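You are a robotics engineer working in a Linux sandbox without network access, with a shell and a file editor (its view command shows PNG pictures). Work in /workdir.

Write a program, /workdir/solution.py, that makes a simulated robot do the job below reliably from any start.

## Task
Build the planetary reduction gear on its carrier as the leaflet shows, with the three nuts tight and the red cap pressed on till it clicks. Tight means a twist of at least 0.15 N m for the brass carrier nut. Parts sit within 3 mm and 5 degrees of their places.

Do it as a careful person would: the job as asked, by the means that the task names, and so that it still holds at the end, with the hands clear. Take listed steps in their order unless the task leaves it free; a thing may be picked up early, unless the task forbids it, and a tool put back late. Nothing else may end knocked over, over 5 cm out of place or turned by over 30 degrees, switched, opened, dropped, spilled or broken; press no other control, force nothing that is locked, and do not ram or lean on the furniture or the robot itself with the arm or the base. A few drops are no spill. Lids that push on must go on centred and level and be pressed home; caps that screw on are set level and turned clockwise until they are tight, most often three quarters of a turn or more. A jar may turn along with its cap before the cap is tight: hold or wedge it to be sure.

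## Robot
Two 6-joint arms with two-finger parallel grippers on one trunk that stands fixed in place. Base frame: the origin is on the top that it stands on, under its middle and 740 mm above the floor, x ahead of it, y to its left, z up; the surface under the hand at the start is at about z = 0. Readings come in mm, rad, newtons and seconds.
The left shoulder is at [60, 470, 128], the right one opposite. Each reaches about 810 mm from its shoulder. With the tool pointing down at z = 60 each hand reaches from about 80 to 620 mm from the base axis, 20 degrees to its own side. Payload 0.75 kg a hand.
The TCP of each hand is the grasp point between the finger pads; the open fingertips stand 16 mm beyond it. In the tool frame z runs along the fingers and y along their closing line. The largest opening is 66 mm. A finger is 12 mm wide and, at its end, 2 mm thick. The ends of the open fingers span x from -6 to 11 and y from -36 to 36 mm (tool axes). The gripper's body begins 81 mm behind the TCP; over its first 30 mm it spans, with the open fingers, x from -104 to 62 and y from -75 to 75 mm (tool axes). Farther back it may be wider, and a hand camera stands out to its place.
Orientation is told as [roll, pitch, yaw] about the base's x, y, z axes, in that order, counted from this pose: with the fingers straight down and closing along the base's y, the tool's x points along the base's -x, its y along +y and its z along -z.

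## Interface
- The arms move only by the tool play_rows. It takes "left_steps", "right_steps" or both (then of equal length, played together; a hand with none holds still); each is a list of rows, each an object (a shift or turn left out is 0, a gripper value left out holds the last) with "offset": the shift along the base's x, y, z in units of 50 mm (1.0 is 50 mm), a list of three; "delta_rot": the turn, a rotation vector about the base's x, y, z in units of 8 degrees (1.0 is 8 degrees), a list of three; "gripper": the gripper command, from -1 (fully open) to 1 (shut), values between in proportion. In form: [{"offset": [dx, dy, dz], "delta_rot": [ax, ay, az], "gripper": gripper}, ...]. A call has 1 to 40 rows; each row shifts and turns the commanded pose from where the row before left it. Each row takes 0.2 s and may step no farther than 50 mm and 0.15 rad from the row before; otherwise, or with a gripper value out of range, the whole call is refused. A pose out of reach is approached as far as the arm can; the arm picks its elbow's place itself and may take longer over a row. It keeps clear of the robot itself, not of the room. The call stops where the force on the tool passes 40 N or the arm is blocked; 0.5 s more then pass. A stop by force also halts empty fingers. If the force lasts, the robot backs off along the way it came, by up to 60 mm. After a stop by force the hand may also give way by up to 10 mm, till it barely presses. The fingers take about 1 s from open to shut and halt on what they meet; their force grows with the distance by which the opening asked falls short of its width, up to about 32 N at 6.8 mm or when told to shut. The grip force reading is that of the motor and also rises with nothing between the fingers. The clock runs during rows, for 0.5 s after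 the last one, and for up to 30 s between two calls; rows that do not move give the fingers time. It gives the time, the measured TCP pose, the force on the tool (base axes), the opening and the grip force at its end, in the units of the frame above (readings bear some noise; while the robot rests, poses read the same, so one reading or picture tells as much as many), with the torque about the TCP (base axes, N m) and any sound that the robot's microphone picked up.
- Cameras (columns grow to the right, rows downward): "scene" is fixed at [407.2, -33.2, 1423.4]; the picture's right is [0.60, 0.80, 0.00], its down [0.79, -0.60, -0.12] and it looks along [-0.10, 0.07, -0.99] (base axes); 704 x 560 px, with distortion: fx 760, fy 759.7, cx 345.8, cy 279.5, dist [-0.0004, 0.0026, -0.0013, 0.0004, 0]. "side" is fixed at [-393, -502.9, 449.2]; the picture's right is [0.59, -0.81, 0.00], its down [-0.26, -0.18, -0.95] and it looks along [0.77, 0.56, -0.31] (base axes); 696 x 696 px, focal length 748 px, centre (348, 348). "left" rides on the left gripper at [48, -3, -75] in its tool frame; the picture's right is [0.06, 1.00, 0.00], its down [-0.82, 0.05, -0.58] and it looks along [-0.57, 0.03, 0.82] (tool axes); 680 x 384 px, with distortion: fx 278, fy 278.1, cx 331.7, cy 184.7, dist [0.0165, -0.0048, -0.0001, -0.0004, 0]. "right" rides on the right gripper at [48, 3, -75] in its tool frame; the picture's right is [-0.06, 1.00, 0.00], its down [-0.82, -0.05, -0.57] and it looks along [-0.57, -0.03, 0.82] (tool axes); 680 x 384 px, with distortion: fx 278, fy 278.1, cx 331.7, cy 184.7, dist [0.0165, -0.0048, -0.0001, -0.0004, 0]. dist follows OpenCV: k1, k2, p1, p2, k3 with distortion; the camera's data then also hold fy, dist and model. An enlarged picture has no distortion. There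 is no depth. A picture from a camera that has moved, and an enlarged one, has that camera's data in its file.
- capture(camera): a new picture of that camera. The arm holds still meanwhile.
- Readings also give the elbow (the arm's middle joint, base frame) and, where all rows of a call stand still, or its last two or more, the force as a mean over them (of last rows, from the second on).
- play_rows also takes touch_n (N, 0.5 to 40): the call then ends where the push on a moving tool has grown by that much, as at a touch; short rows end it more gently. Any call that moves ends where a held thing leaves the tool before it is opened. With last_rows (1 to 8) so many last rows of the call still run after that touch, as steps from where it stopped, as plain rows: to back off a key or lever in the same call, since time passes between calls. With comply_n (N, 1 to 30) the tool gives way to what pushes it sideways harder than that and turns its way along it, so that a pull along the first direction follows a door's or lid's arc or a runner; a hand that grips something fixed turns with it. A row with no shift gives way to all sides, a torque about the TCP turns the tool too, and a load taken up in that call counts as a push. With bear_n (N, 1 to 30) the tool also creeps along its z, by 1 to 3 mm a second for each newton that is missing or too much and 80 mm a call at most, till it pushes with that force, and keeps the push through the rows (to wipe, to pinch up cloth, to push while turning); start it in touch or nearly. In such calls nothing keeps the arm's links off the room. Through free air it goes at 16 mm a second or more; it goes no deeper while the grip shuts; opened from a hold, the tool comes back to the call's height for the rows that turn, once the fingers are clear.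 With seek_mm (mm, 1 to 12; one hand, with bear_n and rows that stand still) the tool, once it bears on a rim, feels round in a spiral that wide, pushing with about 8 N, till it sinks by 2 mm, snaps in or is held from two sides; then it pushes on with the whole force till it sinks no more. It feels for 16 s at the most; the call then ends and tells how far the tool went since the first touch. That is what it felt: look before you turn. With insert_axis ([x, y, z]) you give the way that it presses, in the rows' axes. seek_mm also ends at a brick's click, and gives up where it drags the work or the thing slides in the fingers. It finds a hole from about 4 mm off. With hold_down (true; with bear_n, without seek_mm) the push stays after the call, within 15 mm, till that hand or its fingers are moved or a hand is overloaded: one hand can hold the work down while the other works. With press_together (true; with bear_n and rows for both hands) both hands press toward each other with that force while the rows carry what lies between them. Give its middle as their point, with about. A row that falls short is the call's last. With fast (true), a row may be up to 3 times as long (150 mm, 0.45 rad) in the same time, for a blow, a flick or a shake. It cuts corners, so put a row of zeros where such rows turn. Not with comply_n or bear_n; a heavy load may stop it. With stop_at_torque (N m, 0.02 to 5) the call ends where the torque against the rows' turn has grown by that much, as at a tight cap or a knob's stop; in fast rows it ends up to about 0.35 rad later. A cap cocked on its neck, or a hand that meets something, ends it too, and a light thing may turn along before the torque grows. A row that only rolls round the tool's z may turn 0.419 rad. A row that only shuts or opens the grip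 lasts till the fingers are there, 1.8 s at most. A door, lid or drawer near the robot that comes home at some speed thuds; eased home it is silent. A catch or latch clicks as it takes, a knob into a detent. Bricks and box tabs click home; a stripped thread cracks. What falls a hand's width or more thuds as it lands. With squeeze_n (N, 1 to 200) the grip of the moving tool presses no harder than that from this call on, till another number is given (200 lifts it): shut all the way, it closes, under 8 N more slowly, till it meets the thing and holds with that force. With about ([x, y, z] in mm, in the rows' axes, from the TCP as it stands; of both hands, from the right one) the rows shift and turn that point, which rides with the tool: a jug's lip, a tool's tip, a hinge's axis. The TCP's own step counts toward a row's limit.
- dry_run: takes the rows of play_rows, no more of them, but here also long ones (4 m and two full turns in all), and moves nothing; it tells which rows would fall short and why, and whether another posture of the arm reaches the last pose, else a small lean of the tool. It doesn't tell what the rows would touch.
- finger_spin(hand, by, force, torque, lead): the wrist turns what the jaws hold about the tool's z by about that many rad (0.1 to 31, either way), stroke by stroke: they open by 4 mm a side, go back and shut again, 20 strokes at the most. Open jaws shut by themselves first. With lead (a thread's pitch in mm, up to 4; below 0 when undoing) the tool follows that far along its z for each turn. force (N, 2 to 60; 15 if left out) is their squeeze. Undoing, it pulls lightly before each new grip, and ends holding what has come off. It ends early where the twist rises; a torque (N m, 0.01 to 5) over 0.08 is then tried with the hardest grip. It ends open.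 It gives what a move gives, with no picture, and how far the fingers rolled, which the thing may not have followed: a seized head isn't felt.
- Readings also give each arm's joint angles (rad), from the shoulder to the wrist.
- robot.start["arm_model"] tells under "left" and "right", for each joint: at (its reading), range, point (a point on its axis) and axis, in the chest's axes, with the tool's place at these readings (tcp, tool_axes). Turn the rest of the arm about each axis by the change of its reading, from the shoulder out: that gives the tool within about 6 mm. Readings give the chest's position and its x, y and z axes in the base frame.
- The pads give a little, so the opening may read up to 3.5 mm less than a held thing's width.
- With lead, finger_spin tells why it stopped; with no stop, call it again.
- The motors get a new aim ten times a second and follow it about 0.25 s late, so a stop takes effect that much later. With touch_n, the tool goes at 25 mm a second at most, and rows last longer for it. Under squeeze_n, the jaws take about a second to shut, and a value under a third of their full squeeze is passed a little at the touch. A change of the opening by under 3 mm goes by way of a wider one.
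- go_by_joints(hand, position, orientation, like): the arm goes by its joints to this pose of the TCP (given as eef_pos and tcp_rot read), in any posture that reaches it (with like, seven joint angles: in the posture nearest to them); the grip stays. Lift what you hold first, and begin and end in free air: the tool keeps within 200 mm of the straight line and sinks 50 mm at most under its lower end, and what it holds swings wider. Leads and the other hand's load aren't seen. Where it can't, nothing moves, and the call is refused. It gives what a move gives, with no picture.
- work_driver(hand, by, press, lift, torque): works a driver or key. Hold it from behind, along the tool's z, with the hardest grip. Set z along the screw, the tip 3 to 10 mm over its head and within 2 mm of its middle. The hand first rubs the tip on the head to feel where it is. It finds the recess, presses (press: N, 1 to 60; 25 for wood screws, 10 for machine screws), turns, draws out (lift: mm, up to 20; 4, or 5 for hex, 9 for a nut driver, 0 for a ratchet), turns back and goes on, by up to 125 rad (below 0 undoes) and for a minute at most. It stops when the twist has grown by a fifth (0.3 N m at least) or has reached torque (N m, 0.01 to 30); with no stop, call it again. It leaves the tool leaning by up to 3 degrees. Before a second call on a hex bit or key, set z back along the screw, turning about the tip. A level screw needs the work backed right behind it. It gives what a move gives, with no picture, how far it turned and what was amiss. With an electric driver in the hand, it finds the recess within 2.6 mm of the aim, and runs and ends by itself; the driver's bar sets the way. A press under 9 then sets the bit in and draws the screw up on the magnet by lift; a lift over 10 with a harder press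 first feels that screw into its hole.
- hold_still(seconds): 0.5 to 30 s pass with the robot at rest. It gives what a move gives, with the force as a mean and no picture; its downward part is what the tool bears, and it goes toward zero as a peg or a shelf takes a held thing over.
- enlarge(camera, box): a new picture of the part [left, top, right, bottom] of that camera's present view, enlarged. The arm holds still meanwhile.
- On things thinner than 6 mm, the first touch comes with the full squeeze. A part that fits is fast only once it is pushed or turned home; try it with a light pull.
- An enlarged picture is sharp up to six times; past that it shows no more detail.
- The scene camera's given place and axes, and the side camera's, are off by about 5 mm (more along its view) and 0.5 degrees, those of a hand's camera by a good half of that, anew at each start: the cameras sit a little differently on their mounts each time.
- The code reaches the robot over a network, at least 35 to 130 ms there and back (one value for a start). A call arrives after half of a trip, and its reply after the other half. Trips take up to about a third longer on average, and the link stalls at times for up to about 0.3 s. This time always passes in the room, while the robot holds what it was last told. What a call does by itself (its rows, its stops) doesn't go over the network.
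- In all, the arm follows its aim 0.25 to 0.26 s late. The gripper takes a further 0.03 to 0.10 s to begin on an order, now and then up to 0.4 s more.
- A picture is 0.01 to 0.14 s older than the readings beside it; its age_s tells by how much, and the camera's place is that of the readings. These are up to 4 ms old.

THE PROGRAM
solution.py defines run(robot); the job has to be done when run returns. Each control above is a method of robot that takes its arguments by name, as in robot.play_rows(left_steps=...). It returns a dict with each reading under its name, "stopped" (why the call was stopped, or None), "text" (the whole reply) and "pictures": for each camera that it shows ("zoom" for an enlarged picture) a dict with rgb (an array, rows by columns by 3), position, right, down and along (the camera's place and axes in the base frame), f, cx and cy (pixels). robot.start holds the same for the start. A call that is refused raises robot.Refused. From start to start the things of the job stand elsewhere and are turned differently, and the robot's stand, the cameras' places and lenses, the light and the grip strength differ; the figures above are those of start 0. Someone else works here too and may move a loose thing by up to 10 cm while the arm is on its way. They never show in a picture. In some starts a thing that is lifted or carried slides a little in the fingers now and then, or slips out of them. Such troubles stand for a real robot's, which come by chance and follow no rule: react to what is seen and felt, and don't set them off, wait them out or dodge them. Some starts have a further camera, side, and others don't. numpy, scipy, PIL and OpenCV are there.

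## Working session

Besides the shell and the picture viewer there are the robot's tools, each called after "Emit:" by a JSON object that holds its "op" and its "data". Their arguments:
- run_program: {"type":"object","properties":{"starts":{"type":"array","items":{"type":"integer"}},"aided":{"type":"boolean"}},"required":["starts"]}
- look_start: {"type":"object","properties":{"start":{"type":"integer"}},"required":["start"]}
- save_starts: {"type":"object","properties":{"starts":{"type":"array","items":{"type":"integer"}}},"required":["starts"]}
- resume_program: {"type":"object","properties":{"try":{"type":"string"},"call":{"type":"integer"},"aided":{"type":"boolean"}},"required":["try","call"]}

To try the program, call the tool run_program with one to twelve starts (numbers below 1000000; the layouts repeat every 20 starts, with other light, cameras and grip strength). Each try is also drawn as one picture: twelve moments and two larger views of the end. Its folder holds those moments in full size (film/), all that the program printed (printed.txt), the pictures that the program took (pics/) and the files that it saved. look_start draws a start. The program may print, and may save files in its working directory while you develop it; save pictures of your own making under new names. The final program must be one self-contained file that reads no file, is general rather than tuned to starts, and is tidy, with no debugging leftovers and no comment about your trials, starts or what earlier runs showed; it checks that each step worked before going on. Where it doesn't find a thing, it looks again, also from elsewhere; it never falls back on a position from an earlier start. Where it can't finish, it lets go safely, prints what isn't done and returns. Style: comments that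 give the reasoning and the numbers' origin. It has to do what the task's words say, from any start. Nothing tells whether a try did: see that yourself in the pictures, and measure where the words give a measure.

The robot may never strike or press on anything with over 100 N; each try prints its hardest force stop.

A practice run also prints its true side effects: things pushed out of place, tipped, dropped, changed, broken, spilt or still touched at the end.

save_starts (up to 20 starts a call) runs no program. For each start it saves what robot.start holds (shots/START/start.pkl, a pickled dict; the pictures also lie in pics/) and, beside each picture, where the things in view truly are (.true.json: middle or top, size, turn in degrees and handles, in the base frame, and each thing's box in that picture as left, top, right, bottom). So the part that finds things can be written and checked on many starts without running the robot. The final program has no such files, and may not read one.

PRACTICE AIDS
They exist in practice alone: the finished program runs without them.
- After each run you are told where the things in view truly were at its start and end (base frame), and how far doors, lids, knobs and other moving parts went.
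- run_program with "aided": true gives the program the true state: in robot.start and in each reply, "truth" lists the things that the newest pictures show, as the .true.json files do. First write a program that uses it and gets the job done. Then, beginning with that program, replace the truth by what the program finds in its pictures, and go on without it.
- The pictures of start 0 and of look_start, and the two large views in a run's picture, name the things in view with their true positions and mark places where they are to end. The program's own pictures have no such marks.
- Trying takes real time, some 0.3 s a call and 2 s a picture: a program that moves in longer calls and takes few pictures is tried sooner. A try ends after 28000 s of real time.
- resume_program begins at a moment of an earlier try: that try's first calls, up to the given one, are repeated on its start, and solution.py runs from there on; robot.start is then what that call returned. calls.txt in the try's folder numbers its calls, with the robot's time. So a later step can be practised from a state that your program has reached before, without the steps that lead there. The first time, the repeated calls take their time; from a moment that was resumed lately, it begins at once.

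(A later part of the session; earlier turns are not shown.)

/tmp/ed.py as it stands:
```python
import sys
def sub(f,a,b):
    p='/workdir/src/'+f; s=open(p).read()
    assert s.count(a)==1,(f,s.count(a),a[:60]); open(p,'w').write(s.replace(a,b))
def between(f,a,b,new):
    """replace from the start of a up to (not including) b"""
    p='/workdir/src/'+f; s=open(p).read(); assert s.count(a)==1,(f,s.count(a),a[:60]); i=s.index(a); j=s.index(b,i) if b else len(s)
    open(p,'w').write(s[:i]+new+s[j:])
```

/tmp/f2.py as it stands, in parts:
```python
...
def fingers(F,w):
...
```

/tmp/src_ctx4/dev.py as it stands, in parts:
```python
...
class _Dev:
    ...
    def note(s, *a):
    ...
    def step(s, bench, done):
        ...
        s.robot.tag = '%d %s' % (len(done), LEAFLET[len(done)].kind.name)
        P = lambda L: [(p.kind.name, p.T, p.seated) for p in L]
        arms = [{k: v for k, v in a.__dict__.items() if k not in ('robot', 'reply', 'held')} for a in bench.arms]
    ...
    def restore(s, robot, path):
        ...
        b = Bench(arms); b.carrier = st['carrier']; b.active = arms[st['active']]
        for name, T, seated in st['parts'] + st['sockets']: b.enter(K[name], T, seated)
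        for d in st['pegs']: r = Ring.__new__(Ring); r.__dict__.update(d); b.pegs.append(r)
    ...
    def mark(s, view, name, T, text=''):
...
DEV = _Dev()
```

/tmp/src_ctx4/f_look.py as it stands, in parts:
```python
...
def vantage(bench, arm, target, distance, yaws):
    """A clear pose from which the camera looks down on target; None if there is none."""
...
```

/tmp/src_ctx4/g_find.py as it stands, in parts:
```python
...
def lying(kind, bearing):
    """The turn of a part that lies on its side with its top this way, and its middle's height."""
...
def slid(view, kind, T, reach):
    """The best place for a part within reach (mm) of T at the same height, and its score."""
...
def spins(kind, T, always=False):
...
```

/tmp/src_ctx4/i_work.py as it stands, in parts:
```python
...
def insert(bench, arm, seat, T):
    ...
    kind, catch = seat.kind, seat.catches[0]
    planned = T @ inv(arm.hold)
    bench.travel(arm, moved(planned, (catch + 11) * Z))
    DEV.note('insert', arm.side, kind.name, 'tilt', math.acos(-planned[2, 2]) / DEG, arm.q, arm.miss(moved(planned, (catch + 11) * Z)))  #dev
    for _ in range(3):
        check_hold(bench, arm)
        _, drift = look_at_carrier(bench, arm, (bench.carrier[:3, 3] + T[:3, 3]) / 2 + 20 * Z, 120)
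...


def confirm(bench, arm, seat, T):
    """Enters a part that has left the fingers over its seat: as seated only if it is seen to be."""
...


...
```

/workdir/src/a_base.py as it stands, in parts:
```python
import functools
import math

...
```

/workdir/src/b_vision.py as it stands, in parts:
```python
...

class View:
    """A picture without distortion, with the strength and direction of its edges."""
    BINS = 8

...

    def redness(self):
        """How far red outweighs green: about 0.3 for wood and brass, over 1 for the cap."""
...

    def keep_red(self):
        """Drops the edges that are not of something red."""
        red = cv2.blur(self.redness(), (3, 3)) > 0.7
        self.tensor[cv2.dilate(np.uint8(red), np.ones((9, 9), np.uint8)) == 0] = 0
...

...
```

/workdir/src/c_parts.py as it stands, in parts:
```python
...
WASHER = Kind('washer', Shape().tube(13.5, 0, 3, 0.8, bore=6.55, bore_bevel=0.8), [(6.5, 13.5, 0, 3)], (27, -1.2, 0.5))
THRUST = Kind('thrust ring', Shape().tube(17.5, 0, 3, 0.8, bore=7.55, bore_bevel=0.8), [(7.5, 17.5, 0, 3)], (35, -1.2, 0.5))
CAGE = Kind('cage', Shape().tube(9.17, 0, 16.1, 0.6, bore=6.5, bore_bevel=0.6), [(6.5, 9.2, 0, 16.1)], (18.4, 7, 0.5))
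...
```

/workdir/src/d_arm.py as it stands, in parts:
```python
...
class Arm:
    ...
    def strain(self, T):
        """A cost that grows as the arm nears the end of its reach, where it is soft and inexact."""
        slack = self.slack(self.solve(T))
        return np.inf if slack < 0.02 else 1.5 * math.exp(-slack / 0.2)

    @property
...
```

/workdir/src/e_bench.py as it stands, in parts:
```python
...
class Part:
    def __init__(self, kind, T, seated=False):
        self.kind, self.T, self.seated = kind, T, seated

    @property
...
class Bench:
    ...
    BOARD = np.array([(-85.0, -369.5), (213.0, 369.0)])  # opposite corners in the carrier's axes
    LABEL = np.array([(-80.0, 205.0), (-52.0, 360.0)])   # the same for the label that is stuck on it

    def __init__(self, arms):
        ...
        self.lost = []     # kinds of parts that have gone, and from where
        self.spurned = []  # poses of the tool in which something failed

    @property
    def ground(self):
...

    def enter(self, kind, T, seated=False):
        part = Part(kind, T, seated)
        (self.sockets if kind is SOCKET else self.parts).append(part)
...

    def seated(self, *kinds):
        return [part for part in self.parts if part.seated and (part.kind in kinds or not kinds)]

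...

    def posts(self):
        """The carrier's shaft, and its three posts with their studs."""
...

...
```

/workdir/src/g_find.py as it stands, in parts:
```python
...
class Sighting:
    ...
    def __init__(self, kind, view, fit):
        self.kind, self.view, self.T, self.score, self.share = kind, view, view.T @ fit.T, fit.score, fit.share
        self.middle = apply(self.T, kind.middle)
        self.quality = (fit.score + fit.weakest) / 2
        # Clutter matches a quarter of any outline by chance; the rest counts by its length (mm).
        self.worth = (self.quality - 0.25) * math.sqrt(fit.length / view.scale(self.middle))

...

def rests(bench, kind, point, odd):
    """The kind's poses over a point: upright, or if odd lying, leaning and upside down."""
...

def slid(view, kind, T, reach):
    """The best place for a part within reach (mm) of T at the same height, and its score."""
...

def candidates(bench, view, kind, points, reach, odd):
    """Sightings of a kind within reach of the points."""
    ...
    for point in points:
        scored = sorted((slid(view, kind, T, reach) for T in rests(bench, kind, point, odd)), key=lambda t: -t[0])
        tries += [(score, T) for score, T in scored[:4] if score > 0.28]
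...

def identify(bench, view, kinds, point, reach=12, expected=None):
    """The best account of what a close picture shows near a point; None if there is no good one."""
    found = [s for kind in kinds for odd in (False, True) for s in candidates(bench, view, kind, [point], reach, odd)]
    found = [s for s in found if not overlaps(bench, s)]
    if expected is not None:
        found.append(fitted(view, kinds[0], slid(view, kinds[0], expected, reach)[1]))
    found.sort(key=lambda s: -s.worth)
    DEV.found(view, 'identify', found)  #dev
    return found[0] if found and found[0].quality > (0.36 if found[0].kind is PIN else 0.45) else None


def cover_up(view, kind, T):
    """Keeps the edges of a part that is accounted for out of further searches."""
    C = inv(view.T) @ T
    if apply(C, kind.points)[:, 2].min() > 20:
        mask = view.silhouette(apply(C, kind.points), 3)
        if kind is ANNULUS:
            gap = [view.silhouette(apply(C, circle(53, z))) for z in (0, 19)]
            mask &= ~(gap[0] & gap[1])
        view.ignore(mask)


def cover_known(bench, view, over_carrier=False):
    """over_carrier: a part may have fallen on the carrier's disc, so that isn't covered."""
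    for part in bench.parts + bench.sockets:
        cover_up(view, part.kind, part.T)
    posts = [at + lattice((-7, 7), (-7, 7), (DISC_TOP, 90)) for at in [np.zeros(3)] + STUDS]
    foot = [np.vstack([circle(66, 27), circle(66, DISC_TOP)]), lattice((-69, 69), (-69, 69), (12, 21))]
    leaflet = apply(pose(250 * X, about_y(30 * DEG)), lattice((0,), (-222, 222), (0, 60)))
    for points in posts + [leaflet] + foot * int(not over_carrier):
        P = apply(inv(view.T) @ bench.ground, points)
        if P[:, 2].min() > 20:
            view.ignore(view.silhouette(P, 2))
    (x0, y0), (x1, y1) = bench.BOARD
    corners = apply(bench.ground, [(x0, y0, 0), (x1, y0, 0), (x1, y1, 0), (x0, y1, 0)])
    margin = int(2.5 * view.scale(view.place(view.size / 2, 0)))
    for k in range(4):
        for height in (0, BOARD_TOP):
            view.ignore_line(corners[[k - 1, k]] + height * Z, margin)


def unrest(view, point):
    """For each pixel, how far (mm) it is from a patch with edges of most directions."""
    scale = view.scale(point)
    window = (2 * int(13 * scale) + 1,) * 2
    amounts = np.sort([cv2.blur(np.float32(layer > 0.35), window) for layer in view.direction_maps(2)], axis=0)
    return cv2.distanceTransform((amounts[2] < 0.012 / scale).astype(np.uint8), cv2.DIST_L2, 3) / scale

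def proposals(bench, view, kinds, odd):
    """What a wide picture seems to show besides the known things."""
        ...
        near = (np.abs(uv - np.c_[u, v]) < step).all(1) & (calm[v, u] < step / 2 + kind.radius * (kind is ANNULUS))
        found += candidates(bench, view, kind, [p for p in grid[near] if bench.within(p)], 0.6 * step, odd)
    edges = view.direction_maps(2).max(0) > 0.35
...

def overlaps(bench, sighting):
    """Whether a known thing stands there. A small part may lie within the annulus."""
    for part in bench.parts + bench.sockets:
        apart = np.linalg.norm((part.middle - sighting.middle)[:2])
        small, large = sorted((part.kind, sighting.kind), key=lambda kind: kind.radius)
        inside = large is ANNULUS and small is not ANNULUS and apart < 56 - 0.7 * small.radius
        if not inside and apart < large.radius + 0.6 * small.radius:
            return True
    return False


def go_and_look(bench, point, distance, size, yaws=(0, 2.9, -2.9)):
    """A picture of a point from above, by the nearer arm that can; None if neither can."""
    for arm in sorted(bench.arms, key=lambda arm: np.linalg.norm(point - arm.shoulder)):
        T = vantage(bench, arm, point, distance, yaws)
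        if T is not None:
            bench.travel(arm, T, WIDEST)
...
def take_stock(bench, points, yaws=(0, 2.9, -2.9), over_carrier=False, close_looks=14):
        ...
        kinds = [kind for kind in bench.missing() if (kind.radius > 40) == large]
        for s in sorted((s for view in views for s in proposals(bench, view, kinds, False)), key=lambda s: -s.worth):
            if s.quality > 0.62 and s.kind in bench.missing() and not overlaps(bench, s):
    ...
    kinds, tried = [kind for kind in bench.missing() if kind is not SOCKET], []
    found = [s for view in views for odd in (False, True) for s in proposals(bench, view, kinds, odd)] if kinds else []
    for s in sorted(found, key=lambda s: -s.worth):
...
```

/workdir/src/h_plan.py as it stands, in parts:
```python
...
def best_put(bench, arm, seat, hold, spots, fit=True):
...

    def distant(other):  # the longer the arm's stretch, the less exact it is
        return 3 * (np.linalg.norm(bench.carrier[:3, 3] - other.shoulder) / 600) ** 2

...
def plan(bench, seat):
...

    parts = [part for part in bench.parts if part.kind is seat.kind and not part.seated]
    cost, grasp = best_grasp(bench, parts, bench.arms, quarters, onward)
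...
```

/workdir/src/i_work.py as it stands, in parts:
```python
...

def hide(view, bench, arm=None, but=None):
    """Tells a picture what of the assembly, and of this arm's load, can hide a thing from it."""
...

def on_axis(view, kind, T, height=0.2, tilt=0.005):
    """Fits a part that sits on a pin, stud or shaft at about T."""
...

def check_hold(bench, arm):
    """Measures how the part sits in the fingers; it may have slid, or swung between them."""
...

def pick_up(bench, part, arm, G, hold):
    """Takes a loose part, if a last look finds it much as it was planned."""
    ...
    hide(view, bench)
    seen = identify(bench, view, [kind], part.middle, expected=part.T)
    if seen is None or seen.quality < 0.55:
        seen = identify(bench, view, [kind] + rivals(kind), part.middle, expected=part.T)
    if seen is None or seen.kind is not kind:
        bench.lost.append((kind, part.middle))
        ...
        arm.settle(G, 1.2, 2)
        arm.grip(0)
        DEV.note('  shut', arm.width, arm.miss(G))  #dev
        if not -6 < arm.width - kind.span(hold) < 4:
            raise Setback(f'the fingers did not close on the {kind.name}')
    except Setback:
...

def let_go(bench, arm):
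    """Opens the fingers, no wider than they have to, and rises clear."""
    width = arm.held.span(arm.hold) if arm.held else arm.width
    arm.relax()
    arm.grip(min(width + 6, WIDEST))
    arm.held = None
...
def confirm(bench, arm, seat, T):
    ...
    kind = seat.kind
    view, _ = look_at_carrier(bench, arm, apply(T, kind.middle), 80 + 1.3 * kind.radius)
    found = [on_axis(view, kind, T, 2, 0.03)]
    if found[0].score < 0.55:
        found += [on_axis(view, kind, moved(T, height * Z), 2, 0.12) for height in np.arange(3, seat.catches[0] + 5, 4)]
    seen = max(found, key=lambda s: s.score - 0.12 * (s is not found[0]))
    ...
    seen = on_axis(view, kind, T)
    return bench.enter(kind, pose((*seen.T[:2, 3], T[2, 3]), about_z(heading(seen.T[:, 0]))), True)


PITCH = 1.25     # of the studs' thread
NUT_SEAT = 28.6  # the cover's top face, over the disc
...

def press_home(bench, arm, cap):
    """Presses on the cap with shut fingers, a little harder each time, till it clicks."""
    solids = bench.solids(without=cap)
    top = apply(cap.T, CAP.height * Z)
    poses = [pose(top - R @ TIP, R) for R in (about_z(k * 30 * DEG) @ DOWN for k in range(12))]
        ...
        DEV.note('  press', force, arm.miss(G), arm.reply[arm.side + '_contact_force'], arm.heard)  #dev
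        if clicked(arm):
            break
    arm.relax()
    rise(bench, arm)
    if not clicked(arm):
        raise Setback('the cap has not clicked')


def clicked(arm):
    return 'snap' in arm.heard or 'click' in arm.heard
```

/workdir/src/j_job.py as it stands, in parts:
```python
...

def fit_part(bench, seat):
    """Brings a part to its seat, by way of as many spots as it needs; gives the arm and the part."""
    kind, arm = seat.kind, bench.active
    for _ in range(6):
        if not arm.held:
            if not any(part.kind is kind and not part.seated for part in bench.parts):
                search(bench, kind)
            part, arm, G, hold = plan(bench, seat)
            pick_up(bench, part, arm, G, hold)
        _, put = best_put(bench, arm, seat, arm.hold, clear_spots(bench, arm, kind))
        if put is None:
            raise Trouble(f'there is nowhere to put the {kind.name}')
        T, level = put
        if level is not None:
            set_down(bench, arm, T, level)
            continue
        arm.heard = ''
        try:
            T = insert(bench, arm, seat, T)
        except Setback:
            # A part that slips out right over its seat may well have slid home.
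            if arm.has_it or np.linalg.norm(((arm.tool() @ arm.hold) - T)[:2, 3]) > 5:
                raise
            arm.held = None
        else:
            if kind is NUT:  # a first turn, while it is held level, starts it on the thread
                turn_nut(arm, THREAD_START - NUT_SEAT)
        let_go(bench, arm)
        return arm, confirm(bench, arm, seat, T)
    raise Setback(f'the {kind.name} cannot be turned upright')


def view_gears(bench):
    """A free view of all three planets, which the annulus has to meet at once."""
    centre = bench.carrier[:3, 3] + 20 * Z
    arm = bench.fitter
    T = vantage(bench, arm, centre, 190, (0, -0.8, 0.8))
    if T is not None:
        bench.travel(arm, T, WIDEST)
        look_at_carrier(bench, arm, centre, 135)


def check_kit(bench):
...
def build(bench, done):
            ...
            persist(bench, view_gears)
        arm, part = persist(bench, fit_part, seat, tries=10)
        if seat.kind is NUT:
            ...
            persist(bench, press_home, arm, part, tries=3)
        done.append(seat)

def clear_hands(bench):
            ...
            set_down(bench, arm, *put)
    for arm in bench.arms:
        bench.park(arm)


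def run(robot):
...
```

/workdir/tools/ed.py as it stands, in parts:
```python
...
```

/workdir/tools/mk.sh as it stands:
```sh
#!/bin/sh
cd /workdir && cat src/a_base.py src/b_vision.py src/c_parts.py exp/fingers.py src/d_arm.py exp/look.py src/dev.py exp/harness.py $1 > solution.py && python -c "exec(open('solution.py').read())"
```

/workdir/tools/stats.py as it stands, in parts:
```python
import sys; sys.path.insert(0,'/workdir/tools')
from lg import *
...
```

```bash
cd /workdir; cat > /tmp/p2.py <<'EOF'
import sys; sys.path.insert(0,'/workdir/tools')
from ed import *
# ---------------- d_arm
sub('d_arm.py','''        slack = self.slack(self.solve(T))
        return np.inf if slack < 0.02 else 1.5 * math.exp(-slack / 0.2)''',
'''        slack = self.slack(self.solve(T))
        cramped = math.hypot(*(T[:2, 3] - self.shoulder[:2])) < 160  # the robot shuns its own base
        return np.inf if slack < 0.02 or cramped else 1.5 * math.exp(-slack / 0.2)''')
# ---------------- e_bench
sub('e_bench.py','''    def __init__(self, kind, T, seated=False):
        self.kind, self.T, self.seated = kind, T, seated
''','''    def __init__(self, kind, T, seat=None):
        self.kind, self.T, self.seat = kind, T, seat  # seat is None while it is loose
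''')
sub('e_bench.py','[(-80.0, 205.0), (-52.0, 360.0)]','[(-81.0, 206.0), (-62.0, 355.0)]')
sub('e_bench.py','''        self.spurned = []  # poses of the tool in which something failed
''','''        self.spurned = []  # poses of the tool in which something failed
        self.misses = []   # parts that seemed to be there when the fingers shut on nothing
''')
sub('e_bench.py','''    def enter(self, kind, T, seated=False):
        part = Part(kind, T, seated)''','''    def enter(self, kind, T, seat=None):
        part = Part(kind, T, seat)''')
sub('e_bench.py','if part.seated and (part.kind','if part.seat and (part.kind')
# ---------------- g_find
sub('g_find.py','''        self.kind, self.view, self.T, self.score, self.share = kind, view, view.T @ fit.T, fit.score, fit.share
        self.middle = apply(self.T, kind.middle)
        self.quality = (fit.score + fit.weakest) / 2
''','''        self.kind, self.view, self.T = kind, view, view.T @ fit.T
        self.score, self.share, self.quality = fit.score, fit.share, fit.quality
        self.middle = apply(self.T, kind.middle)
''')
between('g_find.py','def rests(','def slid(','''def leaning(kind, tilt, downhill, level):
    """The turn of a flat part that has the lowest point of its rim at this level, and its middle's height."""
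    return turn(tilt * np.cross(Z, downhill)), level + kind.radius * math.sin(tilt) + kind.height / 2 * math.cos(tilt)


def rests(bench, kind, point, oddness):
    """The kind's poses over a point. oddness 0: upright; 1: lying, upside down, off its peg or half
    off the board; 2: propped up on anything."""
    outside, levels = bench.past_edge(point), bench.levels(point, 16)
    compass = [bench.ground[:3, :3] @ polar(1, k * 45 * DEG) for k in range(8)]
    ways = []  # the turn, and the height of the middle
    if oddness == (kind in PEGGED):
        ways += [(np.eye(3), level + kind.height / 2) for level in levels]
    if oddness == 0 and kind in PEGGED and outside < 0:
        ways.append((np.eye(3), PEG_TOP + kind.height / 2))
    if oddness == 1 and kind.radius < 12:
        count = 24 if kind is NUT else 16 if kind in (PIN, CAP) else 10
        for k in range(count):
            R, height = lying(kind, k / count * np.pi * (1 if kind.reversible else 2))
            ways += [(R, level + height) for level in levels]
        if not kind.reversible:
            ways += [(DOWN, level + kind.height / 2) for level in levels]
    elif oddness == 1 and -kind.radius < outside < kind.radius + 15:
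        for out in compass:
            if bench.past_edge(point + 10 * out) - bench.past_edge(point - 10 * out) > 12:
                for foot in (1.85, 1.35, 1.05, 0.88):  # from its lower rim to the board's edge, in radii
                    ways.append(leaning(kind, math.asin(min(BOARD_TOP / (foot * kind.radius), 0.75)), out, 0))
    elif oddness == 2 and kind.radius > 12:
        tilts = (0.1, 0.2, 0.35) if kind.radius > 40 else (0.22, 0.45, 0.7)
        ways += [leaning(kind, tilt, out, level) for tilt in tilts for out in compass for level in levels]
    return [pose(np.r_[point[:2], height] - R @ kind.middle, R) for R, height in ways]


''')
between('g_find.py','def redness(','def candidates(','''def is_red(view, point):
    u, v = np.clip(view.pixel(point), 0, view.size - 1).astype(int)
    half = int(6 * view.scale(point))
    return np.median(redness(view.rgb[max(v - half, 0):v + half + 1, max(u - half, 0):u + half + 1])) > 0.75


def plausible(bench, sighting):
    """Whether it has the right colour, and rests on something without being sunk in it."""
    kind, view, middle = sighting.kind, sighting.view, sighting.middle
    points = apply(sighting.T, kind.points)
    if (kind is CAP) != is_red(view, middle) or gaps(bench.furniture(), points).min() < -3.5:
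        return False
    if kind.radius > 12 and sighting.T[:3, 2] @ unit(view.T[:3, 3] - middle) < 0.4:
        return False  # a disc seen edge on would match any straight line
    on_print = bench.past_edge(view.place(view.pixel(middle), BOARD_TOP), bench.LABEL) < 6
    if sighting.quality < 0.55 and on_print or sighting.quality < 0.45 and bench.over_carrier(middle):
        return False  # there, clutter matches more than it does elsewhere
    if sum(miss.kind is kind and np.linalg.norm(miss.middle - middle) < 8 for miss in bench.misses) > 1:
        return False
    lowest = points[:, 2].argmin()
    levels = bench.levels(middle, 4) + bench.levels(points[lowest], 4) * int(0.3 < sighting.T[2, 2] < 0.998)
    levels += [PEG_TOP] * int(kind in PEGGED)
    return np.abs(np.array(levels) - points[lowest, 2]).min() < 4


''')
sub('g_find.py','def candidates(bench, view, kind, points, reach, odd):','def candidates(bench, view, kind, points, reach, oddness):')
sub('g_find.py','for T in rests(bench, kind, point, odd))','for T in rests(bench, kind, point, oddness))')
between('g_find.py','def identify(','def cover_up(','''def identify(bench, view, kinds, point, reach=12, expected=None):
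    """The best account of what a close picture shows near a point; None if there is no good one.
    expected: the pose in which the first kind was last seen there."""
    found = [] if expected is None else [fitted(view, kinds[0], slid(view, kinds[0], expected, reach)[1])]
    for oddness in range(3):
        if oddness < 2 or all(s.quality < 0.6 for s in found):
            found += [s for kind in kinds for s in candidates(bench, view, kind, [point], reach, oddness)]
            found = sorted((s for s in found if not overlaps(bench, s)), key=lambda s: -s.worth)
    DEV.found(view, 'identify', found)  #dev
    if not found:
        return None
    # A polished pin mirrors the board, and so hides much of its outline.
    needed = 0.3 if found[0].kind is PIN else 0.4
    as_expected = expected is not None and found[0].kind is kinds[0] and np.linalg.norm(found[0].middle - point) < 4
    return found[0] if found[0].quality > needed - 0.07 * as_expected else None


def hide(view, bench, arm=None, but=None):
    """Tells a picture what of the assembly, and of this arm's load, can hide a thing from it."""
    things = [(part.kind.shape, part.T) for part in bench.seated() if part is not but]
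    things += [(CARRIER, bench.carrier)] * int(but is not CARRIER)
    view.hiders = [(shape, inv(view.T) @ T) for shape, T in things]
    if arm and arm.held:
        view.hiders.append((arm.held.shape, inv(arm.mount) @ arm.hold))


''')
between('g_find.py','def cover_known(','def unrest(','''def cover_known(bench, view, over_carrier=False):
    """over_carrier: a part may have fallen on the assembly, so only its edges are kept out."""
    hide(view, bench)
    (x0, y0), (x1, y1) = bench.BOARD
    board = Shape().block([(x0, y0), (x1, y0), (x1, y1), (x0, y1)], 0, BOARD_TOP, 150)
    view.mute(board, bench.ground, int(2.5 * view.scale(view.place(view.size / 2, 0))))
    for part in bench.parts + bench.sockets:
        if part.seat and over_carrier:
            view.mute(part.kind.shape, part.T, 2)
        else:
            cover_up(view, part.kind, part.T)
    hulls = [apply(pose(250 * X, about_y(30 * DEG)), lattice((0,), (-222, 222), (0, 60)))]  # the leaflet
    if over_carrier:
        view.mute(CARRIER, bench.carrier, 2)
    else:
        hulls += [at + lattice((-7, 7), (-7, 7), (DISC_TOP, 90)) for at in [np.zeros(3)] + STUDS]
        hulls += [np.vstack([circle(66, 27), circle(66, DISC_TOP)]), lattice((-69, 69), (-69, 69), (12, 21))]
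    for points in hulls:
        P = apply(inv(view.T) @ bench.ground, points)
        if P[:, 2].min() > 20:
            view.ignore(view.silhouette(P, 2))


''')
sub('g_find.py','def proposals(bench, view, kinds, odd):','def proposals(bench, view, kinds, oddness):')
sub('g_find.py','0.6 * step, odd)','0.6 * step, oddness)')
sub('g_find.py','proposals(bench, view, kinds, False))','proposals(bench, view, kinds, 0))')
sub('g_find.py','for odd in (False, True) for s in proposals(bench, view, kinds, odd)]','for oddness in (0, 1) for s in proposals(bench, view, kinds, oddness)]')
between('g_find.py','def overlaps(','def go_and_look(','''def overlaps(bench, sighting):
    """Whether a known thing stands there. A small part may lie within the annulus, or on the assembly."""
    for part in bench.parts + bench.sockets:
        apart = np.linalg.norm((part.middle - sighting.middle)[:2])
        small, large = sorted((part.kind, sighting.kind), key=lambda kind: kind.radius)
        inside = large is ANNULUS and small is not ANNULUS and apart < 56 - 0.7 * small.radius
        if part.seat:
            sunk = gaps(part.solids(), apply(sighting.T, sighting.kind.points)).min() < -3.5
            if sunk and not part.kind.turns or part.kind is sighting.kind and np.linalg.norm(part.middle - sighting.middle) < 9:
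                return True
        elif not inside and apart < large.radius + 0.6 * small.radius:
            return True
    return False


''')
sub('g_find.py','''        if T is not None:
            bench.travel(arm, T, WIDEST)
            return look(arm, point, size)
''','''        if T is not None:
            with contextlib.suppress(Shortfall):
                bench.travel(arm, T, WIDEST)
                return look(arm, point, size)
''')
sub('a_base.py','import functools\n','import contextlib\nimport functools\n')
between('b_vision.py','    def redness(self):','    def keep_red','')
sub('b_vision.py','cv2.blur(self.redness(), (3, 3))','cv2.blur(redness(self.rgb), (3, 3))')
sub('b_vision.py','''class View:
''','''def redness(rgb):
    """How far red outweighs green: about 0.3 for wood and brass, over 1 for the cap."""
    return np.log((rgb[..., 0] + 3.0) / (rgb[..., 1] + 3.0))


class View:
''')
# ---------------- h_plan
sub('h_plan.py','''    def distant(other):  # the longer the arm's stretch, the less exact it is
        return 3 * (np.linalg''','''    def distant(other):  # the longer the arm's stretch, the less exact it is, above all under load
        return (9 if kind.turns else 3) * (np.linalg''')
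sub('h_plan.py','and not part.seated]','and not part.seat]')
# ---------------- i_work
between('i_work.py','def hide(view','def on_axis(','')
between('i_work.py','def check_hold(','def pick_up(','''def held_fit(view, arm):
    """The best account of the part in the fingers, and its merit. It may have slid or swung between
    them, but not across them; what matches far from its last place is more likely the background."""
    kind, fits = arm.held, []
    for swing in (0, 0.25, -0.25, 0.5, -0.5):
        from_tips = pose(R=about_y(swing)) @ pose(-TIP) @ arm.hold
        doubt = spread((2.5, 1, 2.5), (0.03, 0.1, 0.03), from_tips) + spread(0, (0, 0, 0.1))
        spun = spins(kind, inv(arm.mount) @ pose(TIP) @ from_tips, True)
        slides = [(*view.slide(kind.shape, T, 7 * view.f / T[2, 3], 3), T) for T in spun]
        starts = [shifted(view, T, shift) for _, shift, T in sorted(slides, key=lambda slide: -slide[0])[:3]]
        for T in starts + [spun[len(spun) // 2]]:
            fit = view.fit(kind.shape, view.fit(kind.shape, T, doubt, 8).T, doubt, 4)
            shift = apply(arm.mount @ fit.T, kind.middle) - apply(pose(TIP) @ from_tips, kind.middle)
            fits.append((fit.quality - 0.1 * abs(swing) - 0.012 * np.linalg.norm(shift * (1, 2.5, 1)), fit))
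        merit, fit = max(fits, key=lambda found: found[0])
        if merit > 0.5:
            break
    return merit, fit


def check_hold(bench, arm):
    """Measures how the part sits in the fingers."""
    kind = arm.held
    if not arm.has_it:
        raise Setback(f'the {kind.name} is not in the fingers')
    view = look(arm, apply(arm.tool() @ arm.hold, kind.middle), 26 + max(2 * kind.radius, kind.height))
    hide(view, bench)
    if kind is CAP:
        view.keep_red()
    merit, fit = held_fit(view, arm)
    DEV.note('  hold', 'v%d' % view.n, kind.name, fit.score, fit.weakest, merit, step_between(arm.hold, arm.mount @ fit.T) * (1, 1, 1, 57, 57, 57)); DEV.mark(view, kind.name, view.T @ fit.T, 'hold %.2f' % fit.score)  #dev
    if merit > 0.18:
        arm.hold = arm.mount @ fit.T


''')
sub('i_work.py','''        if not -6 < arm.width - kind.span(hold) < 4:
            raise Setback(f'the fingers did not close''','''        if arm.width < 3:
            bench.misses.append(part)
        if not -6 < arm.width - kind.span(hold) < 4:
            raise Setback(f'the fingers did not close''')
sub('i_work.py','''    seen = identify(bench, view, [kind], part.middle, expected=part.T)
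    if seen is None or seen.quality < 0.55:
        seen = identify(bench, view, [kind] + rivals(kind), part.middle, expected=part.T)
    if seen is None or seen.kind is not kind:''','''    seen = identify(bench, view, [kind], part.middle, expected=part.T)
    if seen is None or seen.quality < 0.55:
        seen = identify(bench, view, [kind] + rivals(kind), part.middle, expected=part.T)
    if seen is None or seen.kind is not kind or bench.is_mirage(seen):''')
sub('g_find.py','''    if sum(miss.kind is kind and np.linalg.norm(miss.middle - middle) < 8 for miss in bench.misses) > 1:
        return False
''','')
sub('g_find.py',"if (kind is CAP) != is_red(view, middle) or gaps(bench.furniture(), points).min() < -3.5:","if (kind is CAP) != is_red(view, middle) or bench.is_mirage(sighting) or gaps(bench.furniture(), points).min() < -3.5:")
sub('e_bench.py','''    def posts(self):''','''    def is_mirage(self, part):
        """Whether the fingers have twice shut on nothing where it seems to be."""
        return sum(miss.kind is part.kind and np.linalg.norm(miss.middle - part.middle) < 8 for miss in self.misses) > 1

    def posts(self):''')
sub('i_work.py','''    view, _ = look_at_carrier(bench, arm, apply(T, kind.middle), 80 + 1.3 * kind.radius)
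''','''    view, _ = look_at_carrier(bench, arm, apply(T, kind.middle), 80 + 1.3 * kind.radius)
    if kind is CAP:
        view.keep_red()
''')
sub('i_work.py',"about_z(heading(seen.T[:, 0]))), True)","about_z(heading(seen.T[:, 0]))), seat)")
between('i_work.py','PITCH = 1.25','def press_home(','''LEAD = 1.25 / (2 * np.pi)  # of the studs' thread, in mm to the rad
NUT_SEAT = 28.5            # the cover's top face, over the disc
TWIST = 0.22               # N m: well over the 0.15 that is asked, and less than makes the fingers walk off
WRIST = 2.75               # how far the last joint is turned either way; it ends at 3.05


def stroke(arm, T, motion, *arguments):
    """Turns the nut at T by a motion of the arm. Gives its new pose, and whether the twist rose."""
    start, met = arm.q[5], False
    try:
        motion(*arguments, stop_at_torque=TWIST)
    except Setback as setback:
        met = 'torque' in str(setback)
        if not met:
            raise
    turned = arm.q[5] - start
    DEV.note('  stroke', T[2, 3] - DISC_TOP, turned, met, arm.reply[arm.side + '_wrist_torque'], arm.width, arm.miss(T))  #dev
    return pose(T[:3, 3] - turned * LEAD * Z, about_z(-turned) @ T[:3, :3]), met


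def start_thread(arm, T):
    """A first turn with a light push, while the nut is still held level."""
    arm.bear(-2)
    arm.follow([arm.q], free=False)
    return stroke(arm, T, arm.roll, WRIST - arm.q[5], 0)[0]


def take_nut(arm, nut, point, spin):
    """Sets the open fingers round a nut, with this point of the tool on its axis and the wrist near spin."""
    turns = [about_z(heading(nut.T[:, 0]) + k * 60 * DEG) @ DOWN for k in range(6)]
    G = min((pose(nut.T[:3, 3] + 11 * Z - R @ point, R) for R in turns), key=lambda G: abs(arm.solve(G)[5] - spin))
    if abs(arm.solve(G)[5] - arm.q[5]) > 0.3 or arm.width < 28:
        arm.roll(arm.solve(G)[5] - arm.q[5], 30)
    if np.linalg.norm(arm.miss(G) * (1, 1, 0.6)) > 1.2:
        arm.settle(G, 1.3, 2)


def see_nut(bench, arm, nut):
    """Measures a nut on its stud. Counting the turns tells its height better, unless it has slipped."""
    view = look(arm, nut.middle, 48)
    hide(view, bench, but=nut)
    heights = [nut.T[2, 3], *(DISC_TOP + np.linspace(NUT_SEAT, THREAD_START, 4))]
    for height in heights:
        seen = on_axis(view, NUT, pose((*nut.T[:2, 3], height), nut.T[:3, :3]), 1, 0.01)
        DEV.note('  nut', 'v%d' % view.n, seen.score, apply(inv(bench.carrier), seen.T[:3, 3]), nut.T[2, 3] - DISC_TOP); DEV.mark(view, 'nut', seen.T, '%.2f' % seen.score)  #dev
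        if seen.score > 0.45:
            slipped = abs(seen.T[2, 3] - nut.T[2, 3]) > 0.9
            nut.T = pose((*seen.T[:2, 3], (seen if slipped else nut).T[2, 3]), about_z(heading(seen.T[:, 0])))
            return


def tighten(bench, nut):
    """Spins a nut down by the wrist alone till it nears the cover, then twists it slowly. It is
    tight when it sits on the cover and a fresh grip meets the full twist almost at once."""
    arm, seat, met = bench.active, DISC_TOP + NUT_SEAT, False
    if np.linalg.norm(arm.miss(nut.T)[:2]) > 12:
        arm = bench.fitter
        above = [raised(pose(nut.T[:3, 3], about_z(k) @ DOWN), DISC_TOP + 62) for k in range(6)]
        bench.travel(arm, min(above, key=lambda G: abs(arm.solve(G)[5])), 30)
    for _ in range(20):
        free = (nut.T[2, 3] - seat - 0.2) / LEAD
        if free > 1 and not met:
            take_nut(arm, nut, TIP * Z, 0.35 - WRIST)
            nut.T, met = stroke(arm, nut.T, arm.roll, min(free, WRIST - arm.q[5]), 0)
            continue
        arm.relax()
        take_nut(arm, nut, TIP, min(arm.q[5], 0.5))
        see_nut(bench, arm, nut)
        if nut.T[2, 3] > DISC_TOP + THREAD_START - 1.5:
            nut.seat = None
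            raise Setback('the nut has not caught on the thread')
        if nut.T[2, 3] < seat + 1.3:
            take_nut(arm, nut, TIP, arm.q[5])
            arm.grip(0)
            start, gripped = arm.q[5], arm.width > NUT.width - 5
            nut.T, met = stroke(arm, nut.T, arm.twist, 1.6)
            nut.T[2, 3] = max(nut.T[2, 3], seat)
            if met and gripped and arm.q[5] - start < 0.7:
                return let_go(bench, arm, 30)
        else:
            met = False
    raise Setback('the nut does not get tight')


''')
sub('i_work.py','''def let_go(bench, arm):
    """Opens the fingers, no wider than they have to, and rises clear."""
    width = arm.held.span(arm.hold) if arm.held else arm.width
    arm.relax()
    arm.grip(min(width + 6, WIDEST))''','''def let_go(bench, arm, opening=None):
    """Opens the fingers, no wider than they have to, and rises clear."""
    arm.relax()
    arm.grip(opening or (arm.held.span(arm.hold) if arm.held else arm.width) + 6)''')
sub('i_work.py','''def press_home(bench, arm, cap):
    """Presses on the cap with shut fingers, a little harder each time, till it clicks."""
    solids = bench.solids(without=cap)
''','''def press_home(bench, cap):
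    """Presses on the cap with shut fingers, a little harder each time, till it clicks."""
    arm, solids = bench.fitter, bench.solids(without=cap)
''')
sub('i_work.py','''        if clicked(arm):
            break
    arm.relax()
    rise(bench, arm)
    if not clicked(arm):
        raise Setback('the cap has not clicked')


def clicked(arm):
    return 'snap' in arm.heard or 'click' in arm.heard''','''        if clicked(bench):
            break
    arm.relax()
    rise(bench, arm)
    if not clicked(bench):
        cap.seat = None
        raise Setback('the cap has not clicked')


def clicked(bench):
    return any(sound in arm.heard for arm in bench.arms for sound in ('snap', 'click'))''')
sub('i_work.py','''    arm.grip(0)
    bench.travel(arm, moved(G, 10 * Z))
    arm.settle(moved(G, 3 * Z), 1.5, 2)''','''    bench.travel(arm, moved(G, 14 * Z))
    arm.grip(0)
    arm.settle(moved(G, 3 * Z), 1.5, 2)''')
# ---------------- j_job
between('j_job.py','def fit_part(','def view_gears(','''def fit_part(bench, seat):
    """Brings a part to its seat, by way of as many spots as it needs."""
    kind, arm = seat.kind, bench.active
    for _ in range(6):
        if not arm.held:
            if not any(part.kind is kind and not part.seat for part in bench.parts):
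                search(bench, kind)
            part, arm, G, hold = plan(bench, seat)
            pick_up(bench, part, arm, G, hold)
        _, put = best_put(bench, arm, seat, arm.hold, clear_spots(bench, arm, kind))
        if put is None:
            raise Trouble(f'there is nowhere to put the {kind.name}')
        T, level = put
        if level is not None:
            set_down(bench, arm, T, level)
            continue
        try:
            T = insert(bench, arm, seat, T)
        except Setback:
            # A part that slips out right over its seat may well have slid home.
            if arm.has_it or np.linalg.norm(((arm.tool() @ arm.hold) - T)[:2, 3]) > 5:
                raise
            arm.held = None
        else:
            if kind is NUT:
                T = start_thread(arm, pose(T[:3, 3], about_z(heading((arm.tool() @ arm.hold)[:, 0]))))
        let_go(bench, arm, 30 if kind is NUT else None)
        return confirm(bench, arm, seat, T)
    raise Setback(f'the {kind.name} cannot be turned upright')


def do_step(bench, seat):
    """One part of the leaflet, from wherever an earlier try has left it."""
    part = next((part for part in bench.parts if part.seat is seat), None) or fit_part(bench, seat)
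    if seat.kind is NUT:
        tighten(bench, part)
    if seat.kind is CAP and not clicked(bench):
        press_home(bench, part)


''')
between('j_job.py','''        arm, part = persist(bench, fit_part''','''        done.append(seat)''','''        for arm in bench.arms:
            arm.heard = ''
        persist(bench, do_step, seat, tries=10)
''')
sub('dev.py',"P = lambda L: [(p.kind.name, p.T, p.seated) for p in L]","P = lambda L: [(p.kind.name, p.T, LEAFLET.index(p.seat) if p.seat else None) for p in L]")
sub('dev.py',"b.enter(K[name], T, seated)","b.enter(K[name], T, None if seated is None or seated is False else LEAFLET[seated])")
EOF
python /tmp/p2.py && tools/build.sh && grep -n "seated\b" src/*.py | grep -v "seated(" ; python -m pyflakes solution.py 2>&1 | head
```

```text
2229 solution.py
src/dev.py:48:        for name, T, seated in st['parts'] + st['sockets']: b.enter(K[name], T, None if seated is None or seated is False else LEAFLET[seated])
src/i_work.py:214:    """Enters a part that has left the fingers over its seat: as seated only if it is seen to be."""
src/i_work.py:224:    DEV.note('confirm', 'v%d' % view.n, kind.name, seen.score, seen.share, len(found), off * (1, 1, 1, 57, 57, 57)); DEV.mark(view, kind.name, seen.T, 'seated %.2f' % seen.score)  #dev
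python3.13: No module named pyflakes
```

```bash
cd /workdir; grep -h "confirm" runs/013_*/out.txt | sed 's/thrust ring/thrust/' | awk '{a[$4]=a[$4]" "$5} END{for(k in a) print k, a[k]}'; grep -h "  hold" runs/013_*/out.txt | sed 's/thrust ring/thrust/' | awk '{a[$4]=a[$4]" "$5"/"$6} END{for(k in a) print k, a[k]}'
```

```text
cap  0.71 0.68 0.5 0.67
nut  0.74 0.74 0.74 0.78 0.79 0.65 0.69 0.72 0.71 0.77
washer  0.69 0.78 0.78 0.69 0.78 0.71 0.75 0.78 0.76 0.7 0.77 0.81
thrust  0.72 0.81 0.68 0.75
pin  0.78 0.64 0.61 0.81 0.53 0.62 0.75 0.63 0.69 0.8 0.83 0.56
annulus  0.83 0.78 0.81 0.78
sun  0.73 0.73 0.77 0.63
planet  0.54 0.88 0.73 0.61 0.9 0.69 0.59 0.92 0.73 0.56 0.89 0.76
cage  0.71 0.66 0.69 0.68 0.72 0.68 0.72 0.68 0.65 0.67 0.68 0.58
cover  0.63 0.57 0.7 0.57
cap  0.9/0.81 0.66/0.41 0.51/0.02 0.78/0.65 0.69/0.58
nut  0.73/0.55 0.75/0.6 0.73/0.54 0.72/0.45 0.71/0.45 0.72/0.55 0.62/0.42 0.73/0.51 0.71/0.52 0.71/0.49 0.5/0.28 0.71/0.53 0.67/0.57 0.68/0.56 0.69/0.63 0.49/0.39 0.69/0.53
washer  0.76/0.66 0.82/0.69 0.8/0.58 0.77/0.6 0.83/0.75 0.79/0.74 0.78/0.69 0.84/0.75 0.84/0.74 0.7/0.59 0.8/0.71 0.77/0.7
thrust  0.68/0.62 0.8/0.73 0.64/0.36 0.64/0.42
pin  0.76/0.52 0.82/0.72 0.73/0.49 0.84/0.77 0.71/0.5 0.83/0.61 0.56/0.28 0.67/0.44 0.76/0.69 0.77/0.6 0.67/0.45 0.64/0.43 0.81/0.65 0.64/0.44 0.73/0.6 0.71/0.41 0.65/0.37 0.67/0.52 0.82/0.75
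annulus  0.78/0.53 0.81/0.71 0.73/0.66 0.79/0.69 0.73/0.64 0.84/0.77 0.72/0.53 0.77/0.69
sun  0.71/0.6 0.63/0.48 0.73/0.63 0.64/0.49 0.71/0.6 0.69/0.6 0.73/0.66 0.71/0.54
planet  0.69/0.57 0.7/0.6 0.89/0.81 0.88/0.8 0.73/0.53 0.73/0.64 0.74/0.62 0.73/0.59 0.93/0.87 0.89/0.84 0.69/0.5 0.64/0.51 0.77/0.59 0.69/0.47 0.91/0.86 0.9/0.81 0.68/0.51 0.69/0.59 0.6/0.45 0.7/0.57 0.8/0.67 0.78/0.64 0.63/0.5 0.72/0.59
cage  0.84/0.71 0.86/0.77 0.67/0.52 0.75/0.59 0.88/0.8 0.73/0.67 0.78/0.59 0.82/0.69 0.63/0.5 0.65/0.4 0.73/0.59 0.73/0.63 0.61/0.46
cover  0.75/0.7 0.59/0.5 0.61/0.45 0.59/0.44 0.61/0.46 0.61/0.4 0.6/0.43 0.61/0.42 0.53/0.35 0.78/0.74 0.71/0.58 0.6/0.46 0.61/0.47 0.54/0.36
```

```bash
cd /workdir; cat > /tmp/p3.py <<'EOF'
import sys; sys.path.insert(0,'/workdir/tools')
from ed import *
sub('g_find.py','''            found += [s for kind in kinds for s in candidates(bench, view, kind, [point], reach, oddness)]
            found = sorted((s for s in found if not overlaps(bench, s)), key=lambda s: -s.worth)
''','''            fresh = [s for kind in kinds for s in candidates(bench, view, kind, [point], reach, oddness)]
            found = sorted(found + [s for s in fresh if not overlaps(bench, s)], key=lambda s: -s.worth)
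''')
between('i_work.py','def confirm(','LEAD = ','''def over_seat(bench, arm, seat, T):
    """What a picture shows of a part that should be at T, or has stuck above it."""
    kind = seat.kind
    view, _ = look_at_carrier(bench, arm, apply(T, kind.middle), 80 + 1.3 * kind.radius)
    if kind is CAP:
        view.keep_red()
    found = [on_axis(view, kind, T, 2, 0.03)]
    if found[0].score < 0.55:
        found += [on_axis(view, kind, moved(T, height * Z), 2, 0.12) for height in np.arange(3, seat.catches[0] + 5, 4)]
    seen = max(found, key=lambda s: s.score - 0.12 * (s is not found[0]))
    DEV.note('confirm', 'v%d' % view.n, kind.name, seen.score, seen.share, len(found), step_between(T, seen.T) * (1, 1, 1, 57, 57, 57)); DEV.mark(view, kind.name, seen.T, 'seated %.2f' % seen.score)  #dev
    return seen


def confirm(bench, arm, seat, T):
    """Enters a part that has left the fingers over its seat: as seated only if it is seen to be.
    A doubt is settled by a second look from another side."""
    def stuck(seen):
        off = step_between(T, seen.T)
        return off[2] > 3 or np.hypot(*off[3:5]) > 6 * DEG

    kind, seen = seat.kind, over_seat(bench, arm, seat, T)
    if seen.score < 0.45 or stuck(seen):
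        yaw = heading(arm.tool()[:3, :3] @ -X)
        aside = vantage(bench, bench.fitter, seen.middle, 170, (yaw + 1.5, yaw - 1.5, yaw + 3))
        if aside is not None:
            part = bench.enter(kind, seen.T)
            bench.travel(bench.fitter, aside, WIDEST)
            bench.parts.remove(part)
            seen = max(seen, over_seat(bench, bench.fitter, seat, T), key=lambda s: s.score)
    if seen.score < 0.33:
        bench.lost.append((kind, T[:3, 3]))
        raise Setback(f'the {kind.name} is not in its place')
    if stuck(seen):
        bench.enter(kind, seen.T)
        raise Setback(f'the {kind.name} has stuck on its way down')
    seen = on_axis(seen.view, kind, T)
    return bench.enter(kind, pose((*seen.T[:2, 3], T[2, 3]), about_z(heading(seen.T[:, 0]))), seat)


''')
sub('i_work.py','''    planned = T @ inv(arm.hold)
    bench.travel(arm, moved(planned, (catch + 11) * Z))
''','''    planned = T @ inv(arm.hold)
    bench.travel(arm, moved(planned, (catch + 11) * Z))
    for listener in bench.arms:
        listener.heard = ''
''')
sub('j_job.py','''        for arm in bench.arms:
            arm.heard = ''
''','')
between('i_work.py','def start_thread(','def press_home(','''def start_thread(arm, T):
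    """A first turn with a light push, while the nut is still held level. Gives its new pose."""
    T = pose(T[:3, 3], about_z(heading((arm.tool() @ arm.hold)[:, 0])))
    with contextlib.suppress(Setback):  # it may have caught all the same, so it must not be lifted
        arm.bear(-2)
        arm.follow([arm.q], free=False)
        T, _ = stroke(arm, T, arm.roll, WRIST - arm.q[5], 0)
    return T


def take_nut(arm, nut, point, spin):
    """Sets the open fingers round a nut, with this point of the tool on its axis and the wrist near
    spin. Their tips stay 3 mm over the cover's hub."""
    turns = [about_z(heading(nut.T[:, 0]) + k * 60 * DEG) @ DOWN for k in range(6)]
    G = min((pose(nut.T[:3, 3] + 12.5 * Z - R @ point, R) for R in turns), key=lambda G: abs(arm.solve(G)[5] - spin))
    if abs(arm.solve(G)[5] - arm.q[5]) > 0.05 or arm.width < NUT_OPENING - 3:
        arm.roll(arm.solve(G)[5] - arm.q[5], NUT_OPENING)
    if np.linalg.norm(arm.miss(G) * (1, 1, 0.6)) > 1.2:
        arm.settle(G, 1.3, 2)


def see_nut(bench, arm, nut):
    """Measures a nut on its stud. Counting the turns tells its height better, unless it has slipped."""
    view = look(arm, nut.middle, 48)
    hide(view, bench, but=nut)
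    for height in nut.T[2, 3], *(DISC_TOP + np.linspace(NUT_SEAT, THREAD_START, 4)):
        seen = on_axis(view, NUT, pose((*nut.T[:2, 3], height), nut.T[:3, :3]), 1, 0.01)
        DEV.note('  nut', 'v%d' % view.n, seen.score, apply(inv(bench.carrier), seen.T[:3, 3]), nut.T[2, 3] - DISC_TOP); DEV.mark(view, 'nut', seen.T, '%.2f' % seen.score)  #dev
        if seen.score > 0.5:
            slipped = abs(seen.T[2, 3] - nut.T[2, 3]) > 0.9
            nut.T = pose((*seen.T[:2, 3], (seen if slipped else nut).T[2, 3]), about_z(heading(seen.T[:, 0])))
            return


def tighten(bench, nut):
    """Spins a nut down by the wrist alone till it nears the cover, then twists it slowly. It is
    tight when it sits on the cover and a fresh grip meets the full twist almost at once."""
    arm, seat, met = bench.fitter, DISC_TOP + NUT_SEAT, False
    if np.linalg.norm(arm.miss(nut.T)[:2]) > 5:
        above = [raised(pose(nut.T[:3, 3], about_z(yaw) @ DOWN), DISC_TOP + 62) for yaw in range(6)]
        bench.travel(arm, min(above, key=lambda G: abs(arm.solve(G)[5])), NUT_OPENING)
    for _ in range(20):
        free = (nut.T[2, 3] - seat - 0.2) / LEAD
        if free > 1 and not met:
            take_nut(arm, nut, TIP * Z, 0.35 - WRIST)
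            nut.T, met = stroke(arm, nut.T, arm.roll, min(free, WRIST - arm.q[5]), 0)
            continue
        arm.relax()
        take_nut(arm, nut, TIP, min(arm.q[5], 0.5))
        see_nut(bench, arm, nut)
        if nut.T[2, 3] > DISC_TOP + THREAD_START - 1.5:
            nut.seat = None
            raise Setback('the nut has not caught on the thread')
        met = False
        if nut.T[2, 3] < seat + 1.3:
            take_nut(arm, nut, TIP, arm.q[5])
            arm.grip(0)
            if arm.width < NUT.width - 6:
                nut.seat = None
                raise Setback('the nut is not on its stud')
            start = arm.q[5]
            nut.T, met = stroke(arm, nut.T, arm.twist, 1.6)
            nut.T[2, 3] = max(nut.T[2, 3], seat)
            if met and arm.q[5] - start < 0.7:
                return let_go(bench, arm, NUT_OPENING)
    raise Setback('the nut does not get tight')


''')
sub('i_work.py','''WRIST = 2.75 ''','''NUT_OPENING = 33.0         # the fingers turn back clear of the nut, and of the shaft beside it
WRIST = 2.75 ''')
sub('j_job.py',"T = start_thread(arm, pose(T[:3, 3], about_z(heading((arm.tool() @ arm.hold)[:, 0]))))","T = start_thread(arm, T)")
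sub('j_job.py',"let_go(bench, arm, 30 if kind is NUT else None)","let_go(bench, arm, NUT_OPENING if kind is NUT else None)")
EOF
python /tmp/p3.py && tools/build.sh
cat > /tmp/t3.py <<'EOF'
# offline: in-hand fits of run 013 with the new held_fit
exec(open('/workdir/tools/dv.py').read())
import re,time
K={k.name:k for k in KIT}
class A: pass
for name in sys.argv[1:]:
    R=Run(name)
    states={int(f[-6:-4]):pickle.load(open(f,'rb')) for f in glob.glob(f'/workdir/runs/{name}/state*.pkl')}
    for l in open(f'/workdir/runs/{name}/out.txt'):
        m=re.match(r'\d+   hold v(\d+) ([a-z ]+?) ([\d.]+) ([\d.]+) \S+ \[(.*)\]',l)
        if not m: continue
        n=int(m[1]); kind=K[m[2]]; step=np.array(m[5].split(),float)/(1,1,1,57,57,57)
        v=R.view(n); C=[T for nm,T,t in R.marks[n] if t.startswith('hold')][0]
        arm=A(); arm.held=kind; arm.mount=v.mount; old=v.mount@C; arm.hold=old@inv(nudged(np.eye(4),step))
        st=states[int(R.by[n]['tag'].split()[0])]
        v.hiders=[(K[nm].shape,inv(v.T)@T) for nm,T,s in st['parts'] if s]+[(CARRIER,inv(v.T)@st['carrier'])]
        if kind is CAP: v.keep_red()
        t=time.time(); merit,fit=held_fit(v,arm); d=step_between(old,arm.mount@fit.T)*(1,1,1,57,57,57)
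        if np.abs(d[:3]).max()>.4 or np.abs(d[3:5]).max()>1.5 or merit<.4 or kind is CAP:
            print(name,n,kind.name,'old',m[3],m[4],step*(1,1,1,57,57,57),'new %.2f %.2f m%.2f'%(fit.score,fit.weakest,merit),step_between(arm.hold,arm.mount@fit.T)*(1,1,1,57,57,57),'%.1fs'%(time.time()-t))
EOF
(python /tmp/t3.py 013_start0 013_start13 > /tmp/o1.txt 2>&1 &) ; python /tmp/t3.py 013_start17 013_start4; sleep 5; cat /tmp/o1.txt
```

```text
2252 solution.py
013_start17 448 annulus old 0.84 0.77 [-0.14 -0.23 -0.47 -0.25 -0.35  0.32] new 0.83 0.77 m0.80 [-0.23 -0.07  0.11  0.24 -0.06  0.31] 0.1s
013_start17 788 cap old 0.78 0.65 [-0.15  0.01  0.07 -0.03 -0.08 -0.01] new 0.58 0.15 m0.36 [-0.22 -0.   -0.1  -0.03 -0.04  0.  ] 0.3s
013_start17 803 cap old 0.69 0.58 [ 0.17 -0.01  0.21  0.05 -0.08 -0.09] new 0.66 0.45 m0.52 [ 0.18 -0.01  0.2   0.09 -0.11 -0.01] 0.1s
013_start0 477 annulus old 0.78 0.53 [ 1.12 -0.29 -3.31  1.25  0.51 -3.59] new 0.77 0.52 m0.61 [ 0.86 -0.62 -2.03  0.28  1.28  3.28] 0.1s
013_start0 862 cap old 0.9 0.81 [-0.32  0.27  0.47  0.07  0.41  0.  ] new 0.89 0.80 m0.84 [-0.32  0.27  0.47  0.08  0.41  0.  ] 0.1s
013_start0 882 cap old 0.66 0.41 [ 2.29 -1.7  -5.17  0.08 -2.56 -0.  ] new 0.56 0.23 m0.33 [ 2.3  -1.69 -5.11  0.04 -2.64 -0.02] 0.3s
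013_start13 405 annulus old 0.79 0.69 [-0.44  0.54 -1.12  1.71  1.22  0.04] new 0.79 0.69 m0.73 [-0.44  0.32 -0.58  1.12  1.25  0.04] 0.1s
013_start13 715 nut old 0.5 0.28 [-0.14  0.31  0.3  -0.31 -0.57 -0.17] new 0.49 0.29 m0.39 [ -0.14   0.28   0.23  -0.21  -0.6  -29.9 ] 0.7s
013_start13 806 cap old 0.51 0.02 [ 6.11  0.95 -4.91 -3.33  3.58  0.09] new 0.44 0.37 m0.36 [ 0.23  0.3   0.67  0.31 -0.02 -0.02] 0.4s
```

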